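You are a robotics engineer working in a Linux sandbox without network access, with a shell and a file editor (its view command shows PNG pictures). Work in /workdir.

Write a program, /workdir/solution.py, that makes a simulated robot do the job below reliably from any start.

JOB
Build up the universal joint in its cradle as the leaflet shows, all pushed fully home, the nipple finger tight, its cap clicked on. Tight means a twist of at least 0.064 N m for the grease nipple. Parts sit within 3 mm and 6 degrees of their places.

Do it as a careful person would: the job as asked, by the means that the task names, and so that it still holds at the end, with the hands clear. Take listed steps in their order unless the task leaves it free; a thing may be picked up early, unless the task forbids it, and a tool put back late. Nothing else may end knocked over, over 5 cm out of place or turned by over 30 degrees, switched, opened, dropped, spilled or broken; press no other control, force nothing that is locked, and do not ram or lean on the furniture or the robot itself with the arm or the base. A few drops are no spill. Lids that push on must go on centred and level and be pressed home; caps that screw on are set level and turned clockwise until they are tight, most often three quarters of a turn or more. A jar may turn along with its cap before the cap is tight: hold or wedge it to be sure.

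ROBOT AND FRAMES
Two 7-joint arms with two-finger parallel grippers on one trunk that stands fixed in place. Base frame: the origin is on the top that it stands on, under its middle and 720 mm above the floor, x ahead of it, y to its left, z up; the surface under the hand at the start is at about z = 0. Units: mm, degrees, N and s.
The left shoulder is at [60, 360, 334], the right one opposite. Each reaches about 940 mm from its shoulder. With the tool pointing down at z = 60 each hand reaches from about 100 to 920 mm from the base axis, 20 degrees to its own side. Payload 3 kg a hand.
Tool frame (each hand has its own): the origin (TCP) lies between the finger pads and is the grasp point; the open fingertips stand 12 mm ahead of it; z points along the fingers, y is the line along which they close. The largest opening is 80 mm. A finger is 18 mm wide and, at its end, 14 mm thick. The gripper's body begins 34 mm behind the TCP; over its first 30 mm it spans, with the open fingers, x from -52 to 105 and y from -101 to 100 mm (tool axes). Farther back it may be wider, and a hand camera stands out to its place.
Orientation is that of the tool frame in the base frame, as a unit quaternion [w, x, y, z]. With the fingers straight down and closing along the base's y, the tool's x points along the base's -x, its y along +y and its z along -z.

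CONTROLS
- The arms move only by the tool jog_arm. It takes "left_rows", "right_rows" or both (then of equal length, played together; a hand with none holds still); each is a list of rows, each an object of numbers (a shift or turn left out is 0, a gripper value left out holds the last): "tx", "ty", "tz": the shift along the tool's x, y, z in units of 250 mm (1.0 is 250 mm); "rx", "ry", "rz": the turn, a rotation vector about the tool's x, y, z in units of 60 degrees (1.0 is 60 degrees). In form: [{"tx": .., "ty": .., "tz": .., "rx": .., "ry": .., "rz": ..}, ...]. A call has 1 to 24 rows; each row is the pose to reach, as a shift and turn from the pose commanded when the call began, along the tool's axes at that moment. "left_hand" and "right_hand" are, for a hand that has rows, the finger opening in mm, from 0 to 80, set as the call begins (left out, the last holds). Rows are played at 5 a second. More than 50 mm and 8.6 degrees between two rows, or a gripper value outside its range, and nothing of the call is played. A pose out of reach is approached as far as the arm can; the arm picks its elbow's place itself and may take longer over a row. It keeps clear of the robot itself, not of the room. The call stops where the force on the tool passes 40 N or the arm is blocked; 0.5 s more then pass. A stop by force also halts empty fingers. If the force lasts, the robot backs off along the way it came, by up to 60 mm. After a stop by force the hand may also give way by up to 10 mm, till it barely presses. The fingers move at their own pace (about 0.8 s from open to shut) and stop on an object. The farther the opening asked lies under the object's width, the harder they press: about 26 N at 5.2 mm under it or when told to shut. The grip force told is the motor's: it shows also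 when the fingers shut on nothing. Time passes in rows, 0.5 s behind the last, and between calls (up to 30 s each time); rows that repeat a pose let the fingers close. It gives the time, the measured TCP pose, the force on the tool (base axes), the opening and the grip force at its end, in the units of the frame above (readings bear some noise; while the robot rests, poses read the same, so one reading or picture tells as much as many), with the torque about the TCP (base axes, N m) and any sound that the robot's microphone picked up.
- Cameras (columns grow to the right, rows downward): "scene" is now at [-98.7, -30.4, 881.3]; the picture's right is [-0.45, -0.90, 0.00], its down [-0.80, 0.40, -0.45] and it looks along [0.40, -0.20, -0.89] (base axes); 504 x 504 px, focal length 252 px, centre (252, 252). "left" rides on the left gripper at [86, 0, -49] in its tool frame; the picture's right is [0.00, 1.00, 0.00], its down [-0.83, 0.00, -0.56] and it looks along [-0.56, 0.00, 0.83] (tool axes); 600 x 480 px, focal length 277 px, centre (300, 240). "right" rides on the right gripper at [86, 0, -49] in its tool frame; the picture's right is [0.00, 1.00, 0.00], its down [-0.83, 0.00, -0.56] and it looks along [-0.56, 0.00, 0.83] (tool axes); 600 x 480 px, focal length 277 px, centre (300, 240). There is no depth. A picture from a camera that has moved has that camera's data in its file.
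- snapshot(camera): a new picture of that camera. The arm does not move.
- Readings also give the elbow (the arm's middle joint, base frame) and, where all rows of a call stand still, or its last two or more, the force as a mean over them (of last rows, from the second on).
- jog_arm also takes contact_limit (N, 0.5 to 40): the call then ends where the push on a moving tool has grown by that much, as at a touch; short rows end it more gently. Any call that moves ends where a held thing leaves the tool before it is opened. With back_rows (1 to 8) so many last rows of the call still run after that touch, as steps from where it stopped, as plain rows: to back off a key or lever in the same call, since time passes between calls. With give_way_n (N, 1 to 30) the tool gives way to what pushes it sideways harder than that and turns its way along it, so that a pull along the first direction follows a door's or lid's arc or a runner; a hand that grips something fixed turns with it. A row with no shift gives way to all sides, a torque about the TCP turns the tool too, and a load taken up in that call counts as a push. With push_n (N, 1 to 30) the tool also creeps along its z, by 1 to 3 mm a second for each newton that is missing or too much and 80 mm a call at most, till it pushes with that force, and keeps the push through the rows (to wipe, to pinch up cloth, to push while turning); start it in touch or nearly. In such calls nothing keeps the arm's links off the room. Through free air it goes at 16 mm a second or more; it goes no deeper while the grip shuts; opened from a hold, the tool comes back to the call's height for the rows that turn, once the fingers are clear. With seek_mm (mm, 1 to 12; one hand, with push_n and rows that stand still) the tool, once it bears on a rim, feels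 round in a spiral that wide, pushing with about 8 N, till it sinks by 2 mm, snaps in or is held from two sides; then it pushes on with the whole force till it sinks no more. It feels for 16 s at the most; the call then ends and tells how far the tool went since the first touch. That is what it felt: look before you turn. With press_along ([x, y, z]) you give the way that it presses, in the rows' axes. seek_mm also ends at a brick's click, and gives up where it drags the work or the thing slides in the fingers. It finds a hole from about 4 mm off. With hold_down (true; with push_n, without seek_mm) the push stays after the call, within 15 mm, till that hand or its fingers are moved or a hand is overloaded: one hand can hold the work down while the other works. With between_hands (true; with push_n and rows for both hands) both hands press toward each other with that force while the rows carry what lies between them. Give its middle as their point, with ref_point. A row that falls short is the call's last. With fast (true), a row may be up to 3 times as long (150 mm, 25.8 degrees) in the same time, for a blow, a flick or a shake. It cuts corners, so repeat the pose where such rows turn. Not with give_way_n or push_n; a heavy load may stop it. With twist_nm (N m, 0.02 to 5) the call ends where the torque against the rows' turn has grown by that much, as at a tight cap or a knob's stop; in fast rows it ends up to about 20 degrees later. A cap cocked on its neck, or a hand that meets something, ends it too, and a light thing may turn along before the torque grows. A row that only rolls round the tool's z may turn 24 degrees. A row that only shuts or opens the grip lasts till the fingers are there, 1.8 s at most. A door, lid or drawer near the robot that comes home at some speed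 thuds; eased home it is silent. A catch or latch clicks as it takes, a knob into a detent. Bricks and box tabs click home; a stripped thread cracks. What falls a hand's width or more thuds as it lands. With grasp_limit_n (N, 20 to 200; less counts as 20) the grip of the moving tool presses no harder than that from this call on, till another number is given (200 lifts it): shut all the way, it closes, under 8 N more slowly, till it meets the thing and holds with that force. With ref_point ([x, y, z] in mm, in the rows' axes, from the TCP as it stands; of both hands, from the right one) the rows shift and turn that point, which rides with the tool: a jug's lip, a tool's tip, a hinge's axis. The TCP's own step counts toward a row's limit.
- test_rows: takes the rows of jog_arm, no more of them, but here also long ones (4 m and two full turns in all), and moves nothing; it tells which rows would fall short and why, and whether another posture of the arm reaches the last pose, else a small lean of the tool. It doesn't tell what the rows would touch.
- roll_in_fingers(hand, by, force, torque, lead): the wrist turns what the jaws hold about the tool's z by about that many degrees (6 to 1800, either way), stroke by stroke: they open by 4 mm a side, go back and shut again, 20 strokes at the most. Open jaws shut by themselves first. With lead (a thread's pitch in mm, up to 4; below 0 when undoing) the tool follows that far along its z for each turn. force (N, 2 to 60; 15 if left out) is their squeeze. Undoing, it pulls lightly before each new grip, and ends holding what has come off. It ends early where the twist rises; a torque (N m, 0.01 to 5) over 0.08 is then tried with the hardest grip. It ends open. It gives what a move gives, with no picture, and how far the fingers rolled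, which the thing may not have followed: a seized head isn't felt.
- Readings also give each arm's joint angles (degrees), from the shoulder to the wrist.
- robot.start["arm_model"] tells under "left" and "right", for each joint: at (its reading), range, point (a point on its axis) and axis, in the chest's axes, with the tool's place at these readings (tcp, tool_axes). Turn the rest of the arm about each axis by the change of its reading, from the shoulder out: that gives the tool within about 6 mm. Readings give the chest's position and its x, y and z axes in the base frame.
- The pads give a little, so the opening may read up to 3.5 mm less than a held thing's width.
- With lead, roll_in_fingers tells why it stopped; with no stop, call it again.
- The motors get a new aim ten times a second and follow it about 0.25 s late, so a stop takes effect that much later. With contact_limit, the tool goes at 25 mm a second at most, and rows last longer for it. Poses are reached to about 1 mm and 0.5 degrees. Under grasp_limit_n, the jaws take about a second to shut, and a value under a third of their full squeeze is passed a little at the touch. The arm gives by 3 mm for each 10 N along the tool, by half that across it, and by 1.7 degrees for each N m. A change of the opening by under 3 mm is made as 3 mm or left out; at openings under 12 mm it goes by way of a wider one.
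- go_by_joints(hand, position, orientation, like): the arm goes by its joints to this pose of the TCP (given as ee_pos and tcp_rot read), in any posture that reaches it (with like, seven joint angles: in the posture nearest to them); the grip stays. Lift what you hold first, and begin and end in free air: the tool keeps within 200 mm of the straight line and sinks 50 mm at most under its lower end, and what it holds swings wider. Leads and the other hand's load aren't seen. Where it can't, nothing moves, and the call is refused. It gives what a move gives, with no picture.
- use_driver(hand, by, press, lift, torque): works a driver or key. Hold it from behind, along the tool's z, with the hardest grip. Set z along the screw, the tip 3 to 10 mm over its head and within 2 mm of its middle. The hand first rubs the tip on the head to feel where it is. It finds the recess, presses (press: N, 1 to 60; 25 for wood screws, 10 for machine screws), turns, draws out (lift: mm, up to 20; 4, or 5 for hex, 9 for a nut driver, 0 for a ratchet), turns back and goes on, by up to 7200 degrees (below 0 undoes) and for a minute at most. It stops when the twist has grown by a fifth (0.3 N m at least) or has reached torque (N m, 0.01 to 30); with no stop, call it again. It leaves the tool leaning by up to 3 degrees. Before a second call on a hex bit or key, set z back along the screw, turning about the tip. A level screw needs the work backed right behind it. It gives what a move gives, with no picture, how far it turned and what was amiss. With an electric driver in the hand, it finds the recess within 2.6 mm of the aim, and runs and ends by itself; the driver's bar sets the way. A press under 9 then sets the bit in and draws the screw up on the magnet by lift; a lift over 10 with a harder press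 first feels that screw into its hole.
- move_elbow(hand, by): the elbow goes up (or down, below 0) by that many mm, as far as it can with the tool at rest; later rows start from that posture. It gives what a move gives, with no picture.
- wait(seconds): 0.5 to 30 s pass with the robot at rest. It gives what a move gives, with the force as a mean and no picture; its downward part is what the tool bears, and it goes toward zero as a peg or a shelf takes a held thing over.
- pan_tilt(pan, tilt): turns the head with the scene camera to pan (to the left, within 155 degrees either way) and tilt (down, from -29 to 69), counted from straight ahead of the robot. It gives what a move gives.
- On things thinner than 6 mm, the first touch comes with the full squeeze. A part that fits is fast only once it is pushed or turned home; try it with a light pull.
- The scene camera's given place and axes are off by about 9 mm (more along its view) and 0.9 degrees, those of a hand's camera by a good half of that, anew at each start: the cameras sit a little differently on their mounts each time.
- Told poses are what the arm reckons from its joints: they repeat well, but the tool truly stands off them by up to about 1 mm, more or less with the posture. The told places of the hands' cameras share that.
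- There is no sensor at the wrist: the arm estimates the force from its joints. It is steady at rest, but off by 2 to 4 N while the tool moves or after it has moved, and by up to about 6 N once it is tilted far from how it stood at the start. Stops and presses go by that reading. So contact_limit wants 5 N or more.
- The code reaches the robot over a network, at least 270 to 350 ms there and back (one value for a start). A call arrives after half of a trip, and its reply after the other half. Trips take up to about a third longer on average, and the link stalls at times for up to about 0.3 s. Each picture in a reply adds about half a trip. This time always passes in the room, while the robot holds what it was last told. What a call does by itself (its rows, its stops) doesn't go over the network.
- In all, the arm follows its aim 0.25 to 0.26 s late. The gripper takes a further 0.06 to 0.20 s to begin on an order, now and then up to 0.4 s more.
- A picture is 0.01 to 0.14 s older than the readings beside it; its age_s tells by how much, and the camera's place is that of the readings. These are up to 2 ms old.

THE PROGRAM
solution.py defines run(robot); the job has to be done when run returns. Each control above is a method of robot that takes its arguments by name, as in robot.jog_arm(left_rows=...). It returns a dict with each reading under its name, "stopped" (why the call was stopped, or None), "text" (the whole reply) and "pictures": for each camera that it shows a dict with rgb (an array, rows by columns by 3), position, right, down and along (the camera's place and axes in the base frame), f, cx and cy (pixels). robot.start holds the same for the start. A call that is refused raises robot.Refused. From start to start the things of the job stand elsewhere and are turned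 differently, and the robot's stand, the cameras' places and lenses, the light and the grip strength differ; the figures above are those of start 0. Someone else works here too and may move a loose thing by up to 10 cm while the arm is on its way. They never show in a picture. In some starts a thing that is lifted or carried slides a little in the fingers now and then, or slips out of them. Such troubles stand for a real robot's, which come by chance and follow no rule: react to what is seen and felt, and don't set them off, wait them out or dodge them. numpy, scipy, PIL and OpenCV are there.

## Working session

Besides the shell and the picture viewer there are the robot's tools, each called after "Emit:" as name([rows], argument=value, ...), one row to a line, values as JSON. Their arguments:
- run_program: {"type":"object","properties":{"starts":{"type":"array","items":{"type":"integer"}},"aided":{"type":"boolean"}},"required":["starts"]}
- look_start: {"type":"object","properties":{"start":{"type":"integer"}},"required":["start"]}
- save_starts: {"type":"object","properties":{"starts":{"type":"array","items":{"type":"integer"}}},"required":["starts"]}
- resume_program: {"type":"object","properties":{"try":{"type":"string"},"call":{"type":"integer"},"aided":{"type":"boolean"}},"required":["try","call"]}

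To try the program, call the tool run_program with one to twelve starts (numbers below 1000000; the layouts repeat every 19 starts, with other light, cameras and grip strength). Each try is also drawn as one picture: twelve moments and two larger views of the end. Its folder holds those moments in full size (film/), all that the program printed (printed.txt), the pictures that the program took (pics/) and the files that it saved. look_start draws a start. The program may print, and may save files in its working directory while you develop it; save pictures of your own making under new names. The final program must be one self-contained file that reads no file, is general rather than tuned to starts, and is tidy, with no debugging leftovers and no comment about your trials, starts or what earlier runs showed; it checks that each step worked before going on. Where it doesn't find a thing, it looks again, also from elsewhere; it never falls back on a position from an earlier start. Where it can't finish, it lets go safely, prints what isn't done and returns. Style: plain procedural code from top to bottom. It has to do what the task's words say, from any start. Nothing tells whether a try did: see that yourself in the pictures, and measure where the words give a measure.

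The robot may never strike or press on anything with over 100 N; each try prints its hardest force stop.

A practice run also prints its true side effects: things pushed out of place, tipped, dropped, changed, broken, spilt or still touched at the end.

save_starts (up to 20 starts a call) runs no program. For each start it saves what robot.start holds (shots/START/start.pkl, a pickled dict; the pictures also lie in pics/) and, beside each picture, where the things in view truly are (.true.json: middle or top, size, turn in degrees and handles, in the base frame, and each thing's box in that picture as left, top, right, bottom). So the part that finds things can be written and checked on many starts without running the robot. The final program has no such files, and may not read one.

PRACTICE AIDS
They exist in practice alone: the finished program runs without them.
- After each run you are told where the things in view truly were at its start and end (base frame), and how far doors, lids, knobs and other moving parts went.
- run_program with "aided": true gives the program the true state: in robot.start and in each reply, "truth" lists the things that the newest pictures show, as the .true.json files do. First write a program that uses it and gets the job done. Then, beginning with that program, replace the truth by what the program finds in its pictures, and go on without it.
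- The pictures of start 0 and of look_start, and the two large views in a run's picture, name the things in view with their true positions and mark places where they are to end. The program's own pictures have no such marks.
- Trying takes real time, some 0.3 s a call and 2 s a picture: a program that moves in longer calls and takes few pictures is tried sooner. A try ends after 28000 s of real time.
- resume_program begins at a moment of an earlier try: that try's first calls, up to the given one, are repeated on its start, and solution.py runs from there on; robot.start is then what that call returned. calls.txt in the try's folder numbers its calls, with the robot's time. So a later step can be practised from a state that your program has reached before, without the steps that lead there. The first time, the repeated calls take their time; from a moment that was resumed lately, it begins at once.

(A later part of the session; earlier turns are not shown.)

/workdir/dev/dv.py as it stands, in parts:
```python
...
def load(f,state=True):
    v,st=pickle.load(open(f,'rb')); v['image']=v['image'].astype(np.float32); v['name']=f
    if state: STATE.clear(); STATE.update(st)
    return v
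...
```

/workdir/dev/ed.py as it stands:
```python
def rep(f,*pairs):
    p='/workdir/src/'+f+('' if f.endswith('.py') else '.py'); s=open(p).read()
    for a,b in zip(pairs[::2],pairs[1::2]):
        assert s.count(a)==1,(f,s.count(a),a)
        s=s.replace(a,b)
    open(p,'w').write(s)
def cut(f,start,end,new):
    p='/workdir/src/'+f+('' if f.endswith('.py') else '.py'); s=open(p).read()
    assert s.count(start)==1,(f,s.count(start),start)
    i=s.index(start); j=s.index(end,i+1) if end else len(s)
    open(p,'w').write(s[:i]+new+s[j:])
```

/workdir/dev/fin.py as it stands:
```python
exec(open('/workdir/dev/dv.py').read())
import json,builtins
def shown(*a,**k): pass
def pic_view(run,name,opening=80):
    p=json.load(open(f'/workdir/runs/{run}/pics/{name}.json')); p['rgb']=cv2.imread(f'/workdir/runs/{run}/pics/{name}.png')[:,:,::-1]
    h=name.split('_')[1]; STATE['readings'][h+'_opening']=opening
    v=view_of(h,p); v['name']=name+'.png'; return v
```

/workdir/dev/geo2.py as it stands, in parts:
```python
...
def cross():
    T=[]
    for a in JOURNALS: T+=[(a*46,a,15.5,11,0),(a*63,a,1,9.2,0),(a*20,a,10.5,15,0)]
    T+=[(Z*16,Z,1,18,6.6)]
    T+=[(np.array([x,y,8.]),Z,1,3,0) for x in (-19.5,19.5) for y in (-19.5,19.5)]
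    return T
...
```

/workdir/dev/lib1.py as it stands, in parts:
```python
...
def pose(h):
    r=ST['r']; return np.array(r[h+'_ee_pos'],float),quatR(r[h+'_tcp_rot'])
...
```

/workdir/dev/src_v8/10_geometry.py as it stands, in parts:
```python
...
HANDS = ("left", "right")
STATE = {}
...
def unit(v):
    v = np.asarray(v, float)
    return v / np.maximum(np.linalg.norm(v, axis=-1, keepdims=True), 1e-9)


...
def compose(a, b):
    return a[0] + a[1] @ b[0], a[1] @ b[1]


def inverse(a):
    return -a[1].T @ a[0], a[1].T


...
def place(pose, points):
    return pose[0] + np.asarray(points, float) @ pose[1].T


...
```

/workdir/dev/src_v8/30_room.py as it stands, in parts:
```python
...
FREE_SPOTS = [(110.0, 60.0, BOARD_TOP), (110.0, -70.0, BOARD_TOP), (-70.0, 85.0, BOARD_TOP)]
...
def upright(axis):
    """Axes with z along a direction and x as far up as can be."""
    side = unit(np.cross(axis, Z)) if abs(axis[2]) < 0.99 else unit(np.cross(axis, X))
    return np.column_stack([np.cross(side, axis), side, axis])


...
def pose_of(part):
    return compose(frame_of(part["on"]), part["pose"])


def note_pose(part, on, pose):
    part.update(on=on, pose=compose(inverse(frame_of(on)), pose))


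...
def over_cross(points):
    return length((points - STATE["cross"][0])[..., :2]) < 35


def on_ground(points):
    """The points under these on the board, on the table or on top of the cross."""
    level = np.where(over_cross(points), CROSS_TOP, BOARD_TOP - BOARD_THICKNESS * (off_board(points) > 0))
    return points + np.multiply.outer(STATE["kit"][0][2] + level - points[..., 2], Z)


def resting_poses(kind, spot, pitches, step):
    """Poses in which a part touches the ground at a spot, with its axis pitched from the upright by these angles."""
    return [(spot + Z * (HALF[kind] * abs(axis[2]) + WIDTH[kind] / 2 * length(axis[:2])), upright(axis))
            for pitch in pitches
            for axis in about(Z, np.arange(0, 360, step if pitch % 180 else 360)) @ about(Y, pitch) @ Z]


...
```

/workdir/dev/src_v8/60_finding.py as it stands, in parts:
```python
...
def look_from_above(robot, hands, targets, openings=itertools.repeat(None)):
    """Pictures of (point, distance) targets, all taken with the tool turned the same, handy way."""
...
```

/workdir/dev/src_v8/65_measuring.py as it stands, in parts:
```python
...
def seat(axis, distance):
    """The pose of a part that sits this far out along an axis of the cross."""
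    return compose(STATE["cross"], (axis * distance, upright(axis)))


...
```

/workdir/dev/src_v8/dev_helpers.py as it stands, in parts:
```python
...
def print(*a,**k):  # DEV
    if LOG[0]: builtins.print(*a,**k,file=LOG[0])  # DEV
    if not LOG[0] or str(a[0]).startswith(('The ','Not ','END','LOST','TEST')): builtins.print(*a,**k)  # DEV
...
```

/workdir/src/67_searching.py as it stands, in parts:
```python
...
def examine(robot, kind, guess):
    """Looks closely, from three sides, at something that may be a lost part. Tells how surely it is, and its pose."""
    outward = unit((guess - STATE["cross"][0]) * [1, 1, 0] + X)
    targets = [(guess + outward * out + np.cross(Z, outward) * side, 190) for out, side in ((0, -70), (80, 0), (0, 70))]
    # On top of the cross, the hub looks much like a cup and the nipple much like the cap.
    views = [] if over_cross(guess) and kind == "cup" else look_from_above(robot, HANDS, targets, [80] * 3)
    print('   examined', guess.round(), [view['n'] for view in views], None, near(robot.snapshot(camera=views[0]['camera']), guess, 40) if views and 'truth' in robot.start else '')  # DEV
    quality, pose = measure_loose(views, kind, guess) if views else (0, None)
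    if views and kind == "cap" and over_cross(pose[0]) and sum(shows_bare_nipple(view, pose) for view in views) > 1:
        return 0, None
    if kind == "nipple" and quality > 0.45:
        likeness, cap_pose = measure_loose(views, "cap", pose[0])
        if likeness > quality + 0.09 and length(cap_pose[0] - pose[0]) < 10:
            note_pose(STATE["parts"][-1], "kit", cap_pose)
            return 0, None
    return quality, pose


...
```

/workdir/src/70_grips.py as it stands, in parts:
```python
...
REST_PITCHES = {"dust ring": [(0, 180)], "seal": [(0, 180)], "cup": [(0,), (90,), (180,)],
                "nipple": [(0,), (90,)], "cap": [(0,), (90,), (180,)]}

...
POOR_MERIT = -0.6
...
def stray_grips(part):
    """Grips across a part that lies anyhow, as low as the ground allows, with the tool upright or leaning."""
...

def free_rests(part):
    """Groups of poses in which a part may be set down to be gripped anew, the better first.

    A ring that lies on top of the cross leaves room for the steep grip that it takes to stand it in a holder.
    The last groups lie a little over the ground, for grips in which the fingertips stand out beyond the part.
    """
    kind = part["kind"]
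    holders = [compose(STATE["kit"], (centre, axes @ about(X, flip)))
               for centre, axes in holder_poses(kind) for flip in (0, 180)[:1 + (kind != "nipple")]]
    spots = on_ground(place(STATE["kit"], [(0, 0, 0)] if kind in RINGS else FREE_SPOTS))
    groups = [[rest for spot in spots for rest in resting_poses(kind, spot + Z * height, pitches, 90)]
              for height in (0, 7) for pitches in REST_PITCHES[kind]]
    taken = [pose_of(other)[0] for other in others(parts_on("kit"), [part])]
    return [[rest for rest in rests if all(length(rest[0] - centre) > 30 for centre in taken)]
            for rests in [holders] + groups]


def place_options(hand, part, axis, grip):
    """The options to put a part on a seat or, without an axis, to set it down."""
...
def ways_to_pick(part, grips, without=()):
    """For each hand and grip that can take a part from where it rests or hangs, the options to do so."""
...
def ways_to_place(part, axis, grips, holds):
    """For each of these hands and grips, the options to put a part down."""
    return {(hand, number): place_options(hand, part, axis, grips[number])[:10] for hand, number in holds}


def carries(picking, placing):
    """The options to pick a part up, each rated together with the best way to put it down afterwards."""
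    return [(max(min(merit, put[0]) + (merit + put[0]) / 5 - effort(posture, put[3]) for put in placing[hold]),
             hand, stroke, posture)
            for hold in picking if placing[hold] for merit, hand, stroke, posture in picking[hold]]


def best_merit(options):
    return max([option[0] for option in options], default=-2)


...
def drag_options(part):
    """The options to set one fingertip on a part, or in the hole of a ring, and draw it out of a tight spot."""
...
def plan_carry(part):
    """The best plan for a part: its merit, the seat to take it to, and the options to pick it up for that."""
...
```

Emit:
resume_program(try="046_start4021", call=326, aided=true)

```text
start 4021: the program ran to its end; ended at 1454 s after 322 calls; force stops 0; side effects: none; picture: runs/048_start4021/film.png
truly, at the start (base frame, mm): 
truly, at the end (base frame, mm): dust ring middle [329.0, -152.0, 94.0], turned 1.0 degrees; rubber seal middle [369.0, -185.0, 94.0], turned -89.0 degrees; needle cup middle [274.0, -186.0, 94.0], turned 91.0 degrees; dust ring middle [330.0, -219.0, 94.0], turned -179.0 degrees; rubber seal middle [329.0, -147.0, 94.0], turned 1.0 degrees; needle cup middle [385.0, -185.0, 94.0], turned -89.0 degrees; dust ring middle [363.0, -185.0, 94.0], turned -89.0 degrees; rubber seal middle [330.0, -225.0, 94.0], turned -179.0 degrees; needle cup middle [330.0, -241.0, 94.0], turned -179.0 degrees; dust ring middle [296.0, -186.0, 94.0], turned 91.0 degrees; rubber seal middle [291.0, -186.0, 94.0], turned 91.0 degrees; needle cup middle [329.0, -130.0, 94.0], turned 1.0 degrees; grease nipple middle [555.0, -264.0, 8.0], turned 154.0 degrees; dust cap middle [441.0, -255.0, 22.0], turned -90.0 degrees; wing nut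 middle [350.0, 341.0, 157.0], turned -90.0 degrees; copper washer middle [350.0, 341.0, 143.0], turned -90.0 degrees
LOST nipple [0. 0. 1.] 895.2
TEST nipple None 912.0
TEST cap cap 1435.0
```

```bash
cd /workdir; grep -a "^STEP\|loose\|examined\|spotted\|LOST\|TEST\|plan\|taken to\|seated v.*\(cap\|nipple\)" runs/048_start4021/log.txt | cut -c1-230 | head -90
```

```text
STEP nipple [0. 0. 1.] [0. 0. 1.] None 665.1 calls 0
   examined [ 434. -335.   25.] [2, 3, 4] None []
   loose nipple 0.31 [0.25, 0.14, 0.31] [ 435.2 -340.8   22.6] [ 0.57 -0.82  0.  ] [0.65 0.8  0.43] [ 0.   -0.01 -0.  ]
   spotted v5 [(-0.26, [359.0, -331.0, 23.0]), (-0.35, [303.0, -219.0, 23.0]), (-0.35, [197.0, -257.0, 8.0]), (-0.36, [263.0, -347.0, 23.0])]
   spotted v6 [(-0.28, [275.0, 39.0, 23.0]), (-0.29, [279.0, -415.0, 23.0]), (-0.31, [243.0, -413.0, 23.0]), (-0.32, [243.0, -413.0, 23.0])]
   spotted v7 [(-0.29, [221.0, 101.0, 8.0]), (-0.29, [277.0, -167.0, 23.0]), (-0.3, [277.0, -167.0, 23.0]), (-0.39, [363.0, -167.0, 23.0])]
   spotted v8 [(-0.26, [321.0, -343.0, 23.0]), (-0.3, [289.0, -437.0, 8.0]), (-0.3, [343.0, -413.0, 23.0]), (-0.33, [265.0, -341.0, 23.0])]
   examined [ 329. -185.  110.] [9, 10, 11] None [('dust ring', [330.0, -152.0, 94.0], 0.0, 90), ('dust ring', [330.0, -219.0, 94.0], 180.0, 90), ('dust ring', [363.0, -186.0, 94.0], -90.0, 90), ('dust ring', [296.0, -185.0, 94.0]
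   loose nipple 0.3 [0.3, 0.23, 0.24] [ 318.2 -170.1  131.1] [ 0.02  0.57 -0.82] [0.68 0.47 0.47] [0.16 0.07 0.  ]
   spotted v12 [(0.3, [425.0, -547.0, 8.0]), (0.29, [425.0, -547.0, 8.0]), (-0.28, [351.0, -347.0, 23.0]), (-0.28, [201.0, -411.0, 8.0])]
   spotted v13 [(-0.28, [209.0, -409.0, 8.0]), (-0.29, [325.0, -437.0, 8.0]), (-0.3, [215.0, -437.0, 8.0]), (-0.31, [247.0, 67.0, 8.0])]
   spotted v14 [(-0.28, [215.0, -305.0, 8.0]), (-0.29, [217.0, -13.0, 8.0]), (-0.29, [211.0, -169.0, 8.0]), (-0.3, [217.0, -109.0, 8.0])]
   spotted v15 [(0.9, [545.0, -171.0, 13.0]), (0.88, [545.0, -171.0, 13.0]), (0.84, [549.0, -169.0, 8.0]), (0.79, [545.0, -165.0, 8.0])]
   spotted v16 [(1.25, [545.0, -167.0, 13.0]), (1.22, [545.0, -167.0, 13.0]), (1.17, [545.0, -167.0, 13.0]), (1.03, [547.0, -171.0, 8.0])]
   spotted v17 [(1.03, [549.0, -165.0, 8.0]), (1.0, [541.0, -169.0, 8.0]), (0.99, [541.0, -169.0, 8.0]), (0.98, [541.0, -169.0, 8.0])]
   examined [ 545. -167.   13.] [18, 19, 20] None [('dust cap', [546.0, -168.0, 7.0], 117.0, 90)]
   loose nipple 0.69 [0.68, 0.69, 0.68] [ 544.3 -168.1   13.1] [0. 0. 1.] [0.46 0.39 0.47] [0.91 0.94 0.93]
   loose cap 0.84 [0.77, 0.79, 0.81, 0.84] [ 543.7 -169.3    6.7] [-0.89 -0.44 -0.16] [0.86 0.59 0.63] [0.94 1.   0.99]
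   examined [ 555. -263.    8.] [] None 
   examined [ 425. -547.    8.] [] None 
   examined [ 547. -321.    8.] [21, 22, 23] None []
   loose nipple 0.36 [0.36, 0.36, 0.35] [ 559.5 -328.7    9.1] [ 0.17 -0.97  0.18] [0.47 0.48 0.2 ] [0.35 0.36 0.3 ]
   examined [ 533. -305.    8.] [24, 25, 26] None []
   loose nipple 0.35 [0.35, 0.35, 0.35] [ 533.9 -307.8    4.1] [-0.98 -0.1  -0.18] [0.36 0.35 0.47] [0.31 0.34 0.27]
   examined [ 571. -323.    8.] [] None 
LOST nipple [0. 0. 1.] 895.2
TEST nipple None 912.0
STEP cap [0. 0. 1.] None None 912.0 calls 109
   examined [ 543. -170.   10.] [29, 30, 31] None [('dust cap', [546.0, -168.0, 7.0], 117.0, 90)]
   loose cap 0.86 [0.79, 0.78, 0.7, 0.86] [ 544.6 -168.5    7.1] [-0.89 -0.45  0.  ] [0.74 0.72 0.68] [0.99 1.   1.  ]
STEP cap [0. 0. 1.] None kit 939.0 calls 121
   plan None 102 -0.52 0.98
STEP cap [0. 0. 1.] None left 962.7 calls 129
STEP cap [0. 0. 1.] None None 977.3 calls 135
   examined [ 439. -255.   25.] [35, 36, 37] None []
   loose cap 0.82 [0.73, 0.72, 0.75, 0.82] [ 445.5 -256.6   22.1] [-0.94 -0.34  0.  ] [0.72 0.77 0.67] [0.94 0.91 0.9 ]
STEP cap [0. 0. 1.] None kit 999.5 calls 147
   plan None 30 -0.55 0.95
STEP cap [0. 0. 1.] None left 1023.5 calls 155
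STEP cap [0. 0. 1.] None None 1038.4 calls 160
   examined [ 439. -126.   25.] [40, 41, 42] None [('dust cap', [440.0, -125.0, 22.0], -179.0, 87)]
   loose cap 0.8 [0.74, 0.7, 0.8, 0.74] [ 439.9 -125.7   25.3] [ 0.97 -0.05 -0.24] [0.62 0.89 0.67] [0.96 0.87 0.81]
STEP cap [0. 0. 1.] None kit 1061.5 calls 172
   plan None 66 -0.62 0.88
STEP cap [0. 0. 1.] None None 1097.3 calls 182
   examined [ 440. -125.   25.] [47, 48, 49] None [('dust cap', [434.0, -109.0, 22.0], -154.0, 180)]
   loose cap 0.88 [0.88, 0.88, 0.71, 0.69] [ 433.  -109.3   22.1] [ 0.  0. -1.] [0.94 0.93 0.95] [0.82 0.82 0.98]
STEP cap [0. 0. 1.] None kit 1120.9 calls 194
   plan None 573 -0.55 0.95
STEP cap [0. 0. 1.] None left 1145.4 calls 200
STEP cap [0. 0. 1.] None None 1162.6 calls 207
   examined [ 438. -255.   25.] [53, 54, 55] None []
   loose cap 0.89 [0.89, 0.89, 0.71, 0.72] [ 438.3 -255.7   22.1] [ 0.  0. -1.] [0.86 0.93 0.93] [0.88 0.7  0.91]
STEP cap [0. 0. 1.] None kit 1191.0 calls 221
   plan None 240 -0.62 0.88
STEP cap [0. 0. 1.] None None 1228.6 calls 232
   examined [ 439. -256.   25.] [60, 61, 62] None [('dust cap', [438.0, -261.0, 22.0], 32.0, 87)]
   loose cap 0.8 [0.64, 0.63, 0.58, 0.8] [ 438.1 -261.7   22.1] [-0.63  0.78  0.  ] [0.62 0.73 0.78] [0.9  0.81 0.89]
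STEP cap [0. 0. 1.] None kit 1263.1 calls 249
   plan None 24 -0.55 0.95
STEP cap [0. 0. 1.] None right 1289.7 calls 258
STEP cap [0. 0. 1.] None None 1304.2 calls 264
   examined [ 440. -257.   25.] [66, 67, 68] None [('dust cap', [445.0, -256.0, 22.0], 82.0, 87)]
   loose cap 0.82 [0.73, 0.82, 0.81, 0.77] [ 443.1 -257.1   22.3] [-0.16  0.16 -0.97] [0.81 0.87 0.68] [0.93 0.78 0.85]
STEP cap [0. 0. 1.] None kit 1340.6 calls 282
   plan None 368 -0.61 0.89
STEP cap [0. 0. 1.] None None 1383.1 calls 295
   examined [ 444. -252.   25.] [73, 74, 75] None []
   loose cap 0.8 [0.73, 0.72, 0.8, 0.61] [ 465.9 -271.5   22.1] [ 1.   -0.02  0.  ] [0.63 0.6  0.63] [0.98 0.98 0.92]
STEP cap [0. 0. 1.] None kit 1411.9 calls 307
   plan [0. 0. 1.] 3 0.67 0.67
TEST cap cap 1435.0
```

```bash
cd /workdir; cat > dev/t_lie.py <<'EOF'
exec(open('/workdir/dev/fin.py').read())
import re
kind=sys.argv[1]
for run in ['047_start4021','047_start4013','045_start3040']:
    n=int(re.findall(r'resting v(\d+) '+kind,open(f'/workdir/runs/{run}/log.txt',errors='ignore').read())[0])
    load(f'/workdir/runs/{run}/v{n:03d}.pkl'); STATE['tried']=[]
    part=[p for p in STATE['parts'] if p['kind']==kind][0]
    for spot_ in on_ground(place(STATE['kit'],FREE_SPOTS)):
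        out=[]
        for rest in resting_poses(kind,spot_,[90],90):
            note_pose(part,'kit',rest); grips=stray_grips(part)
            picking=ways_to_pick(part,grips); out.append(round(float(best_merit(carries(picking,ways_to_place(part,Z,grips,picking)))),2))
        builtins.print(kind,run,spot_.round(),out,flush=True)
EOF
(OMP_NUM_THREADS=1 timeout 130 python3 dev/t_lie.py cap > /tmp/a0 2>&1 &  OMP_NUM_THREADS=1 timeout 130 python3 dev/t_lie.py nipple > /tmp/a1 2>&1 &) ; grep -n -A32 "^def look_from_above" src/60_finding.py; grep -n -A26 "^def ranked\|^def ease\|^def begin_best" src/40_motion.py; sleep 45; cat /tmp/a0 /tmp/a1
```

```text
23:def look_from_above(robot, hands, targets, openings=itertools.repeat(None)):
24-    """Pictures of (point, distance) targets, all taken with the tool turned the same, handy way."""
25-    options = []
26-    for hand, yaw, pitch, lean in itertools.product(hands, range(0, 360, 30), (10, 34, 52), (-25, 0, 25)):
27-        axes = about(Z, yaw) @ DOWN @ about(X, lean) @ about(Y, pitch)
28-        eye, sight = compose((np.zeros(3), axes), STATE["mount"][hand])
29-        stops = [point - sight @ [0, -0.08 * distance, distance] - eye for point, distance in targets]
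30-        stroke = [(point, axes) for last, stop in zip(stops[:1] + stops, stops) for point in ((last + stop) / 2, stop)]
31-        bonus = angle_between(axes[:, 2], -Z) / 150 - angle_between(sight[:, 2], -Z) / 120
32-        if ground_gap(balls_of(tool_frames(stroke), [np.vstack([HAND_BALLS, finger_balls(80)])])).min() > 15:
33-            options += [(merit + bonus, *rest) for merit, *rest in ranked(hand, [stroke], [80])]
34-    hand, stroke = begin_best(robot, options)
35-    views = []
36-    for pose, opening in zip(stroke[1::2] if hand else [], openings):
37-        if views or opening is not None:
38-            move(robot, hand, (pose, 25), (pose, 25), (pose, 25), opening=opening)
39-        views.append(take_view(robot, hand))
40-    return views
41-
42-
43-def fit_mount(views, cross_views, reaches):
44-    """Corrects where a camera sits on its hand, from its pictures of the fingers and of the cross."""
45-    hand, cross = views[0]["camera"], STATE["cross"]
46-    shift, axes = compose(inverse(NOMINAL_MOUNT), STATE["mount"][hand])
47-    change = np.r_[shift, turn_vector(axes), np.zeros(6)]
48-    spread = np.array([6, 6, 6, 0.4, 0.4, 0.4, 9, 9, 5, 0.1, 0.1, 5])
49-
50-    def adopt(trial):
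51-        STATE["mount"][hand], STATE["cross"] = nudged(NOMINAL_MOUNT, trial[:6]), nudged(cross, trial[6:])
52-
53-    for reach in reaches:
54-        fingers = [(view, finger_outline(view)[0], find_edges(view, *finger_outline(view), reach)) for view in views]
55-        crosses = []
188:def ease(hand, joints, things, margin):
189-    """1 where a posture leaves plenty of room, 0 or less where it comes too near the robot, a limit or a thing."""
190-    frames = link_frames(hand, joints)
191-    rooms = [(robot_gap(hand, frames, PARKED[other_hand(hand)]) - margin) / 30, (joint_room(joints) - 3) / 15,
192-             (arm_gap(frames, things) - 32) / 15]
193-    return np.minimum(np.min(rooms, axis=0), 1)
194-
195-
196-def effort(a, b):
197-    """The merit that a move between two postures costs."""
198-    return abs(a - b).max() / 900
199-
200-
201-def ways_to_play(hand, stroke, things, margin):
202-    """Clearly different postures in which to begin a stroke, as (merit, posture), the best first."""
203-    chain = [postures(hand, stroke[0])[::2]]
204-    for pose in stroke[1:]:
205-        ahead = postures(hand, pose) if len(chain[0]) else []
206-        if not len(ahead):
207-            return []
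208-        steps = length(chain[-1][:, None] - ahead)
209-        chain = [joints[steps.min(axis=1) < 70] for joints in chain + [ahead[steps.argmin(axis=1)]]]
210-    if not len(chain[0]):
211-        return []
212-    first, least = chain[0], ease(hand, np.vstack(chain), things, margin).reshape(len(chain), -1).min(axis=0)
213-    merit = least - abs(first[:, [1, 2, 4]]).sum(axis=1) / 1000
214-    ways = []
--
227:def ranked(hand, strokes, openings, without=(), margin=20):
228-    """The options that a hand has to play one of these strokes, the best first."""
229-    options, things = [], obstacles(without)
230-    gaps = [stroke_gaps(stroke, openings, things) for stroke in strokes]
231-    plenty = min(max([finger_gap for gap, finger_gap in gaps if gap > 0], default=0), 4)
232-    for stroke, (gap, finger_gap) in zip(strokes, gaps):
233-        if gap > 0:
234-            cost = (max(0, 8 - gap) / 16 + max(0, plenty - finger_gap) / 10 + 0.3 * repeats(stroke)
235-                    + angle_between(stroke[0][1][:, 2], -Z) / 150)
236-            options += [(merit - cost, hand, stroke, posture)
237-                        for merit, posture in ways_to_play(hand, stroke, things, margin)]
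238-    return sorted(options, key=lambda option: -option[0])
239-
240-
241:def begin_best(robot, options):
242-    """Takes a hand to the start of the best stroke that the robot can play. Gives hand and stroke, or None twice."""
243-    def worth(option):
244-        merit, hand, stroke, posture = option
245-        aims = {**PARKED, hand: posture}
246-        return merit - sum(effort(reading(arm, "joint angles"), aims[arm]) for arm in HANDS)
247-
248-    load = len(parts_on(*HANDS))
249-    for _ in range(5):
250-        if not options or len(parts_on(*HANDS)) < load:
251-            break
252-        merit, hand, stroke, posture = max(options, key=worth)
253-        print(f'   begin {hand} merit {merit:.2f} at', stroke[1][0].round(1), 'z', stroke[1][1][:, 2].round(2), 'x', stroke[1][1][:, 0].round(2))  # DEV
254-        STATE["tried"].append(stroke[1])
255-        if park(robot, other_hand(hand)) and travel(robot, hand, posture):
256-            text = robot.test_rows(**{f"{hand}_rows": rows_to(hand, stroke)})["text"]
257-            if "short" not in text:
258-                return hand, stroke
259-            print('   stroke refused', posture.round(), text)  # DEV
260-        options = [option for option in options if option[1] != hand or length(option[3] - posture) > 25]
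261-    return None, None
cap 047_start4021 [ 439. -127.   15.] [0.72, 0.56, -2.0, -2.0]
cap 047_start4021 [ 439. -257.   15.] [0.73, -2.0, -2.0, 0.63]
cap 047_start4021 [ 259. -102.   15.] [-2.0, 0.7, 0.67, -2.0]
cap 047_start4013 [ 428. -256.   15.] [0.73, 0.42, -2.0, -2.0]
cap 047_start4013 [ 426. -386.   15.] [0.74, -2.0, -2.0, 0.65]
cap 047_start4013 [ 249. -228.   15.] [-2.0, 0.59, -2.0, -2.0]
cap 045_start3040 [ 390. -127.   15.] [0.7, 0.48, -2.0, -2.0]
cap 045_start3040 [ 390. -257.   15.] [0.72, -2.0, -2.0, 0.35]
cap 045_start3040 [ 210. -102.   15.] [-2.0, 0.7, -0.02, -2.0]
nipple 047_start4021 [ 440. -125.   15.] [0.72, 0.57, -2.0, -2.0]
nipple 047_start4021 [ 440. -255.   15.] [0.72, -2.0, -2.0, 0.63]
nipple 047_start4021 [ 260. -100.   15.] [-2.0, 0.7, 0.67, -2.0]
nipple 047_start4013 [ 429. -257.   15.] [0.74, 0.36, -2.0, -2.0]
nipple 047_start4013 [ 426. -387.   15.] [0.75, -2.0, -2.0, 0.65]
nipple 047_start4013 [ 249. -229.   15.] [-2.0, 0.59, -2.0, -2.0]
nipple 045_start3040 [ 390. -126.   15.] [0.7, 0.57, -2.0, -2.0]
nipple 045_start3040 [ 389. -256.   15.] [0.74, -2.0, -2.0, 0.31]
nipple 045_start3040 [ 210. -101.   15.] [-2.0, 0.7, -0.06, -2.0]
```

```bash
cd /workdir; cat > dev/e.py <<'EOF'
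exec(open('/workdir/dev/ed.py').read())
rep('70_grips', '"nipple": [(0,), (90,)], "cap"', '"nipple": [(90,), (0,)], "cap"')
rep('70_grips', '''def free_rests(part):
''', '''def lies_awkwardly(kind, pose):
    """Whether a nipple or cap lies so that the cross may bar the hand, which has to lean over its outer end."""
    outward = unit((pose[0] - STATE["cross"][0]) * [1, 1, 0])
    return kind in ("nipple", "cap") and abs(pose[1][2, 2]) < 0.5 and pose[1][:, 2] @ outward < 0.7


def free_rests(part):
''')
rep('70_grips', '''    groups = [[rest for spot in spots for rest in resting_poses(kind, spot + Z * height, pitches, 90)]
''', '''    groups = [[rest for spot in spots for rest in resting_poses(kind, spot + Z * height, pitches, 90)
               if height or not lies_awkwardly(kind, rest)]
''')
rep('70_grips', '''            for rests in [holders] + groups]
''', '''            for rests in [holders] + groups if rests]
''')
cut('67_searching', '''    targets = [(guess + outward * out''', '''    print('   examined\'''', '''    views = []
    # On top of the cross, the hub looks much like a cup and the nipple much like the cap.
    for reach, distance in () if over_cross(guess) and kind == "cup" else ((80, 190), (-60, 190), (-60, 260)):
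        stops = [guess + outward * out + np.cross(Z, outward) * side for out, side in ((0, -70), (reach, 0), (0, 70))]
        views = views or look_from_above(robot, HANDS, [(stop, distance) for stop in stops], [80] * 3)
''')
EOF
python3 dev/e.py; grep -n -A22 "^def examine" src/67_searching.py | cut -c1-130
cat > dev/t_far.py <<'EOF'
exec(open('/workdir/dev/fin.py').read())
load('/workdir/runs/048_start4021/v021.pkl'); STATE['tried']=[]
nip,cap=STATE['parts'][-2:]
def show(tag,part):
    t=time.time(); m,axis,o=plan_carry(part); d=best_merit(drag_options(part)) if m<POOR_MERIT else None
    builtins.print(tag,round(m,2),axis,len(o),round(best_merit(o),2),'drag',d,round(time.time()-t),flush=True)
    if o and axis is None:
        _,hand,stroke,_=max(o,key=lambda x:x[0]); grip=compose(inverse(pose_of(part)),stroke[1])
        p=place_options(hand,part,None,grip)
        if p: r=compose(p[0][2][1],inverse(grip)); builtins.print('    ->',round(p[0][0],2),r[0].round(),r[1][:,2].round(2),flush=True)
if sys.argv[1]=='0':
    def begin_best(robot,options): builtins.print('   options',len(options),round(best_merit(options),2),flush=True); return None,None
    for g in [(555,-263,8),(590,-100,8)]:
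        builtins.print(g); examine(type('R',(),{'start':{}})(),'nipple',np.array(g,float))
    note_pose(nip,'kit',(np.array([553.8,-264.3,7.6]),upright(unit([0.45,0.89,0])))); show('far nipple',nip)
    note_pose(nip,'kit',(np.array([440,-255,22.6]),upright(unit([-1,0.2,0])))); show('inward nipple',nip)
else:
    note_pose(nip,'cross',seat(Z,23)); nip.update(seat=Z,home=True); cap['goal']=Z
    show('far cap',cap)
    for tag,c,a in [('inward',(445,-256,22),(-.94,-.34,0)),('down',(438,-255,22),(0,0,-1)),('down2',(433,-109,22),(0,0,-1)),('side',(438,-261,22),(-.63,.78,0))]:
        note_pose(cap,'kit',(np.array(c,float),upright(unit(a)))); show(tag,cap)
EOF
(OMP_NUM_THREADS=1 timeout 150 python3 dev/t_far.py 0 > /tmp/a0 2>&1 &  OMP_NUM_THREADS=1 timeout 150 python3 dev/t_far.py 1 > /tmp/a1 2>&1; wait); cat /tmp/a0 /tmp/a1
```

```text
90:def examine(robot, kind, guess):
91-    """Looks closely, from three sides, at something that may be a lost part. Tells how surely it is, and its pose."""
92-    outward = unit((guess - STATE["cross"][0]) * [1, 1, 0] + X)
93-    views = []
94-    # On top of the cross, the hub looks much like a cup and the nipple much like the cap.
95-    for reach, distance in () if over_cross(guess) and kind == "cup" else ((80, 190), (-60, 190), (-60, 260)):
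96-        stops = [guess + outward * out + np.cross(Z, outward) * side for out, side in ((0, -70), (reach, 0), (0, 70))]
97-        views = views or look_from_above(robot, HANDS, [(stop, distance) for stop in stops], [80] * 3)
98-    print('   examined', guess.round(), [view['n'] for view in views], None, near(robot.snapshot(camera=views[0]['camera']), gu
99-    quality, pose = measure_loose(views, kind, guess) if views else (0, None)
100-    if views and kind == "cap" and over_cross(pose[0]) and sum(shows_bare_nipple(view, pose) for view in views) > 1:
101-        return 0, None
102-    if kind == "nipple" and quality > 0.45:
103-        likeness, cap_pose = measure_loose(views, "cap", pose[0])
104-        if likeness > quality + 0.09 and length(cap_pose[0] - pose[0]) < 10:
105-            note_pose(STATE["parts"][-1], "kit", cap_pose)
106-            return 0, None
107-    return quality, pose
108-
109-
110-def guesses_for(robot, part):
111-    """The points at which a lost part may lie: where it was last known, then on the board, then round it."""
112-    kind, guesses = part["kind"], [on_ground(pose_of(part)[0]) + Z * 10]
(555, -263, 8)
   options 0 -2
   options 40 0.92
   options 209 0.93
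   examined [ 555. -263.    8.] [] None 
(590, -100, 8)
   options 0 -2
   options 15 0.91
   options 188 0.94
   examined [ 590. -100.    8.] [] None 
far nipple -0.53 None 57 0.97 drag None 2
    -> -1.35 [ 439. -255.   33.] [-0. -1.  0.]
inward nipple -0.63 None 45 0.87 drag 0.9340259345835331 6
    -> -1.22 [ 439. -255.   33.] [-1. -0.  0.]
far cap 0.2 None 39 0.2 drag None 4
    -> 0.17 [ 439. -255.   25.] [ 1. -0.  0.]
inward -0.62 None 24 0.88 drag 0.9512914109760057 14
    -> -0.46 [ 439. -255.   25.] [ 1. -0.  0.]
down -0.62 None 231 0.88 drag 0.940342484254347 17
    -> -0.52 [ 439. -255.   25.] [ 0. -0. -1.]
down2 -0.59 None 570 0.91 drag None 9
    -> -0.48 [ 439. -255.   25.] [ 0.  0. -1.]
side -0.55 None 24 0.95 drag None 4
    -> -1.85 [ 439. -255.   32.] [-1.  0.  0.]
```

```bash
cd /workdir; ls; ls src dev; wc -l src/*; grep -n "POOR_MERIT" -r src
```

```text
__pycache__
a.png
dev
m1.png
m2.png
marks.pkl
pics
runs
shots
solution.py
src
start0
dev:
alt.py
altA.py
altB.py
altC.py
altD.py
altE.py
altF.py
ba.py
build.sh
cal_left0.pkl
cmp.sh
dv.py
e.py
e1.py
ed.py
edge.py
embed.py
ex.pkl
exp.sh
fake.py
fin.py
final_v8.py
geo2.py
geo_cross.py
geo_fing.py
ik.py
kin.py
layouts.py
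lg.sh
lib0.py
lib1.py
misses.py
mock.py
mock_all.sh
mont.py
mount0.pkl
show.py
sl.sh
src_v1
src_v2
src_v3
src_v4
src_v5
src_v6
src_v7
src_v8
t.py
t_4015.py
t_4015b.py
t_4021.py
t_4021b.py
t_arm.py
t_c2.py
t_c3.py
t_cal.py
t_cap.py
t_cap2.py
t_cap3.py
t_cap4.py
t_cap5.py
t_col.py
t_col2.py
t_cover.py
t_cups.py
t_dbg.py
t_drag.py
t_ex.py
t_far.py
t_fing.py
t_held.py
t_kit.py
t_kit2.py
t_lens.py
t_lie.py
t_loose.py
t_map.py
t_models.py
t_models2.py
t_models3.py
t_models4.py
t_mouth.py
t_nc.py
t_neg.py
t_negcup.py
t_paint.py
t_poke.py
t_probe.py
t_red.py
t_rest.py
t_seal.py
t_share.py
t_slot.py
t_spot.py
t_spot2.py
t_spot3.py
t_spotcup.py
t_steel.py
t_wb.py
x.py
x_drop.py
x_probe.py
x_probe2.py
x_rand.py
x_run_rand.py
x_short.py
x_tol.py

src:
10_geometry.py
20_arm.py
30_room.py
40_motion.py
50_vision.py
55_models.py
60_finding.py
65_measuring.py
67_searching.py
70_grips.py
80_steps.py
90_run.py
dev_helpers.py
    75 src/10_geometry.py
   127 src/20_arm.py
   195 src/30_room.py
   261 src/40_motion.py
   228 src/50_vision.py
   112 src/55_models.py
   116 src/60_finding.py
   125 src/65_measuring.py
   151 src/67_searching.py
   314 src/70_grips.py
   345 src/80_steps.py
    69 src/90_run.py
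    45 src/dev_helpers.py
  2163 total
src/80_steps.py:61:    drags = drag_options(part) if merit < POOR_MERIT and part["on"] == "kit" else []
src/70_grips.py:20:POOR_MERIT = -0.6
src/70_grips.py:299:    if not hanging and max(plan[0] for plan in plans) < POOR_MERIT:
```

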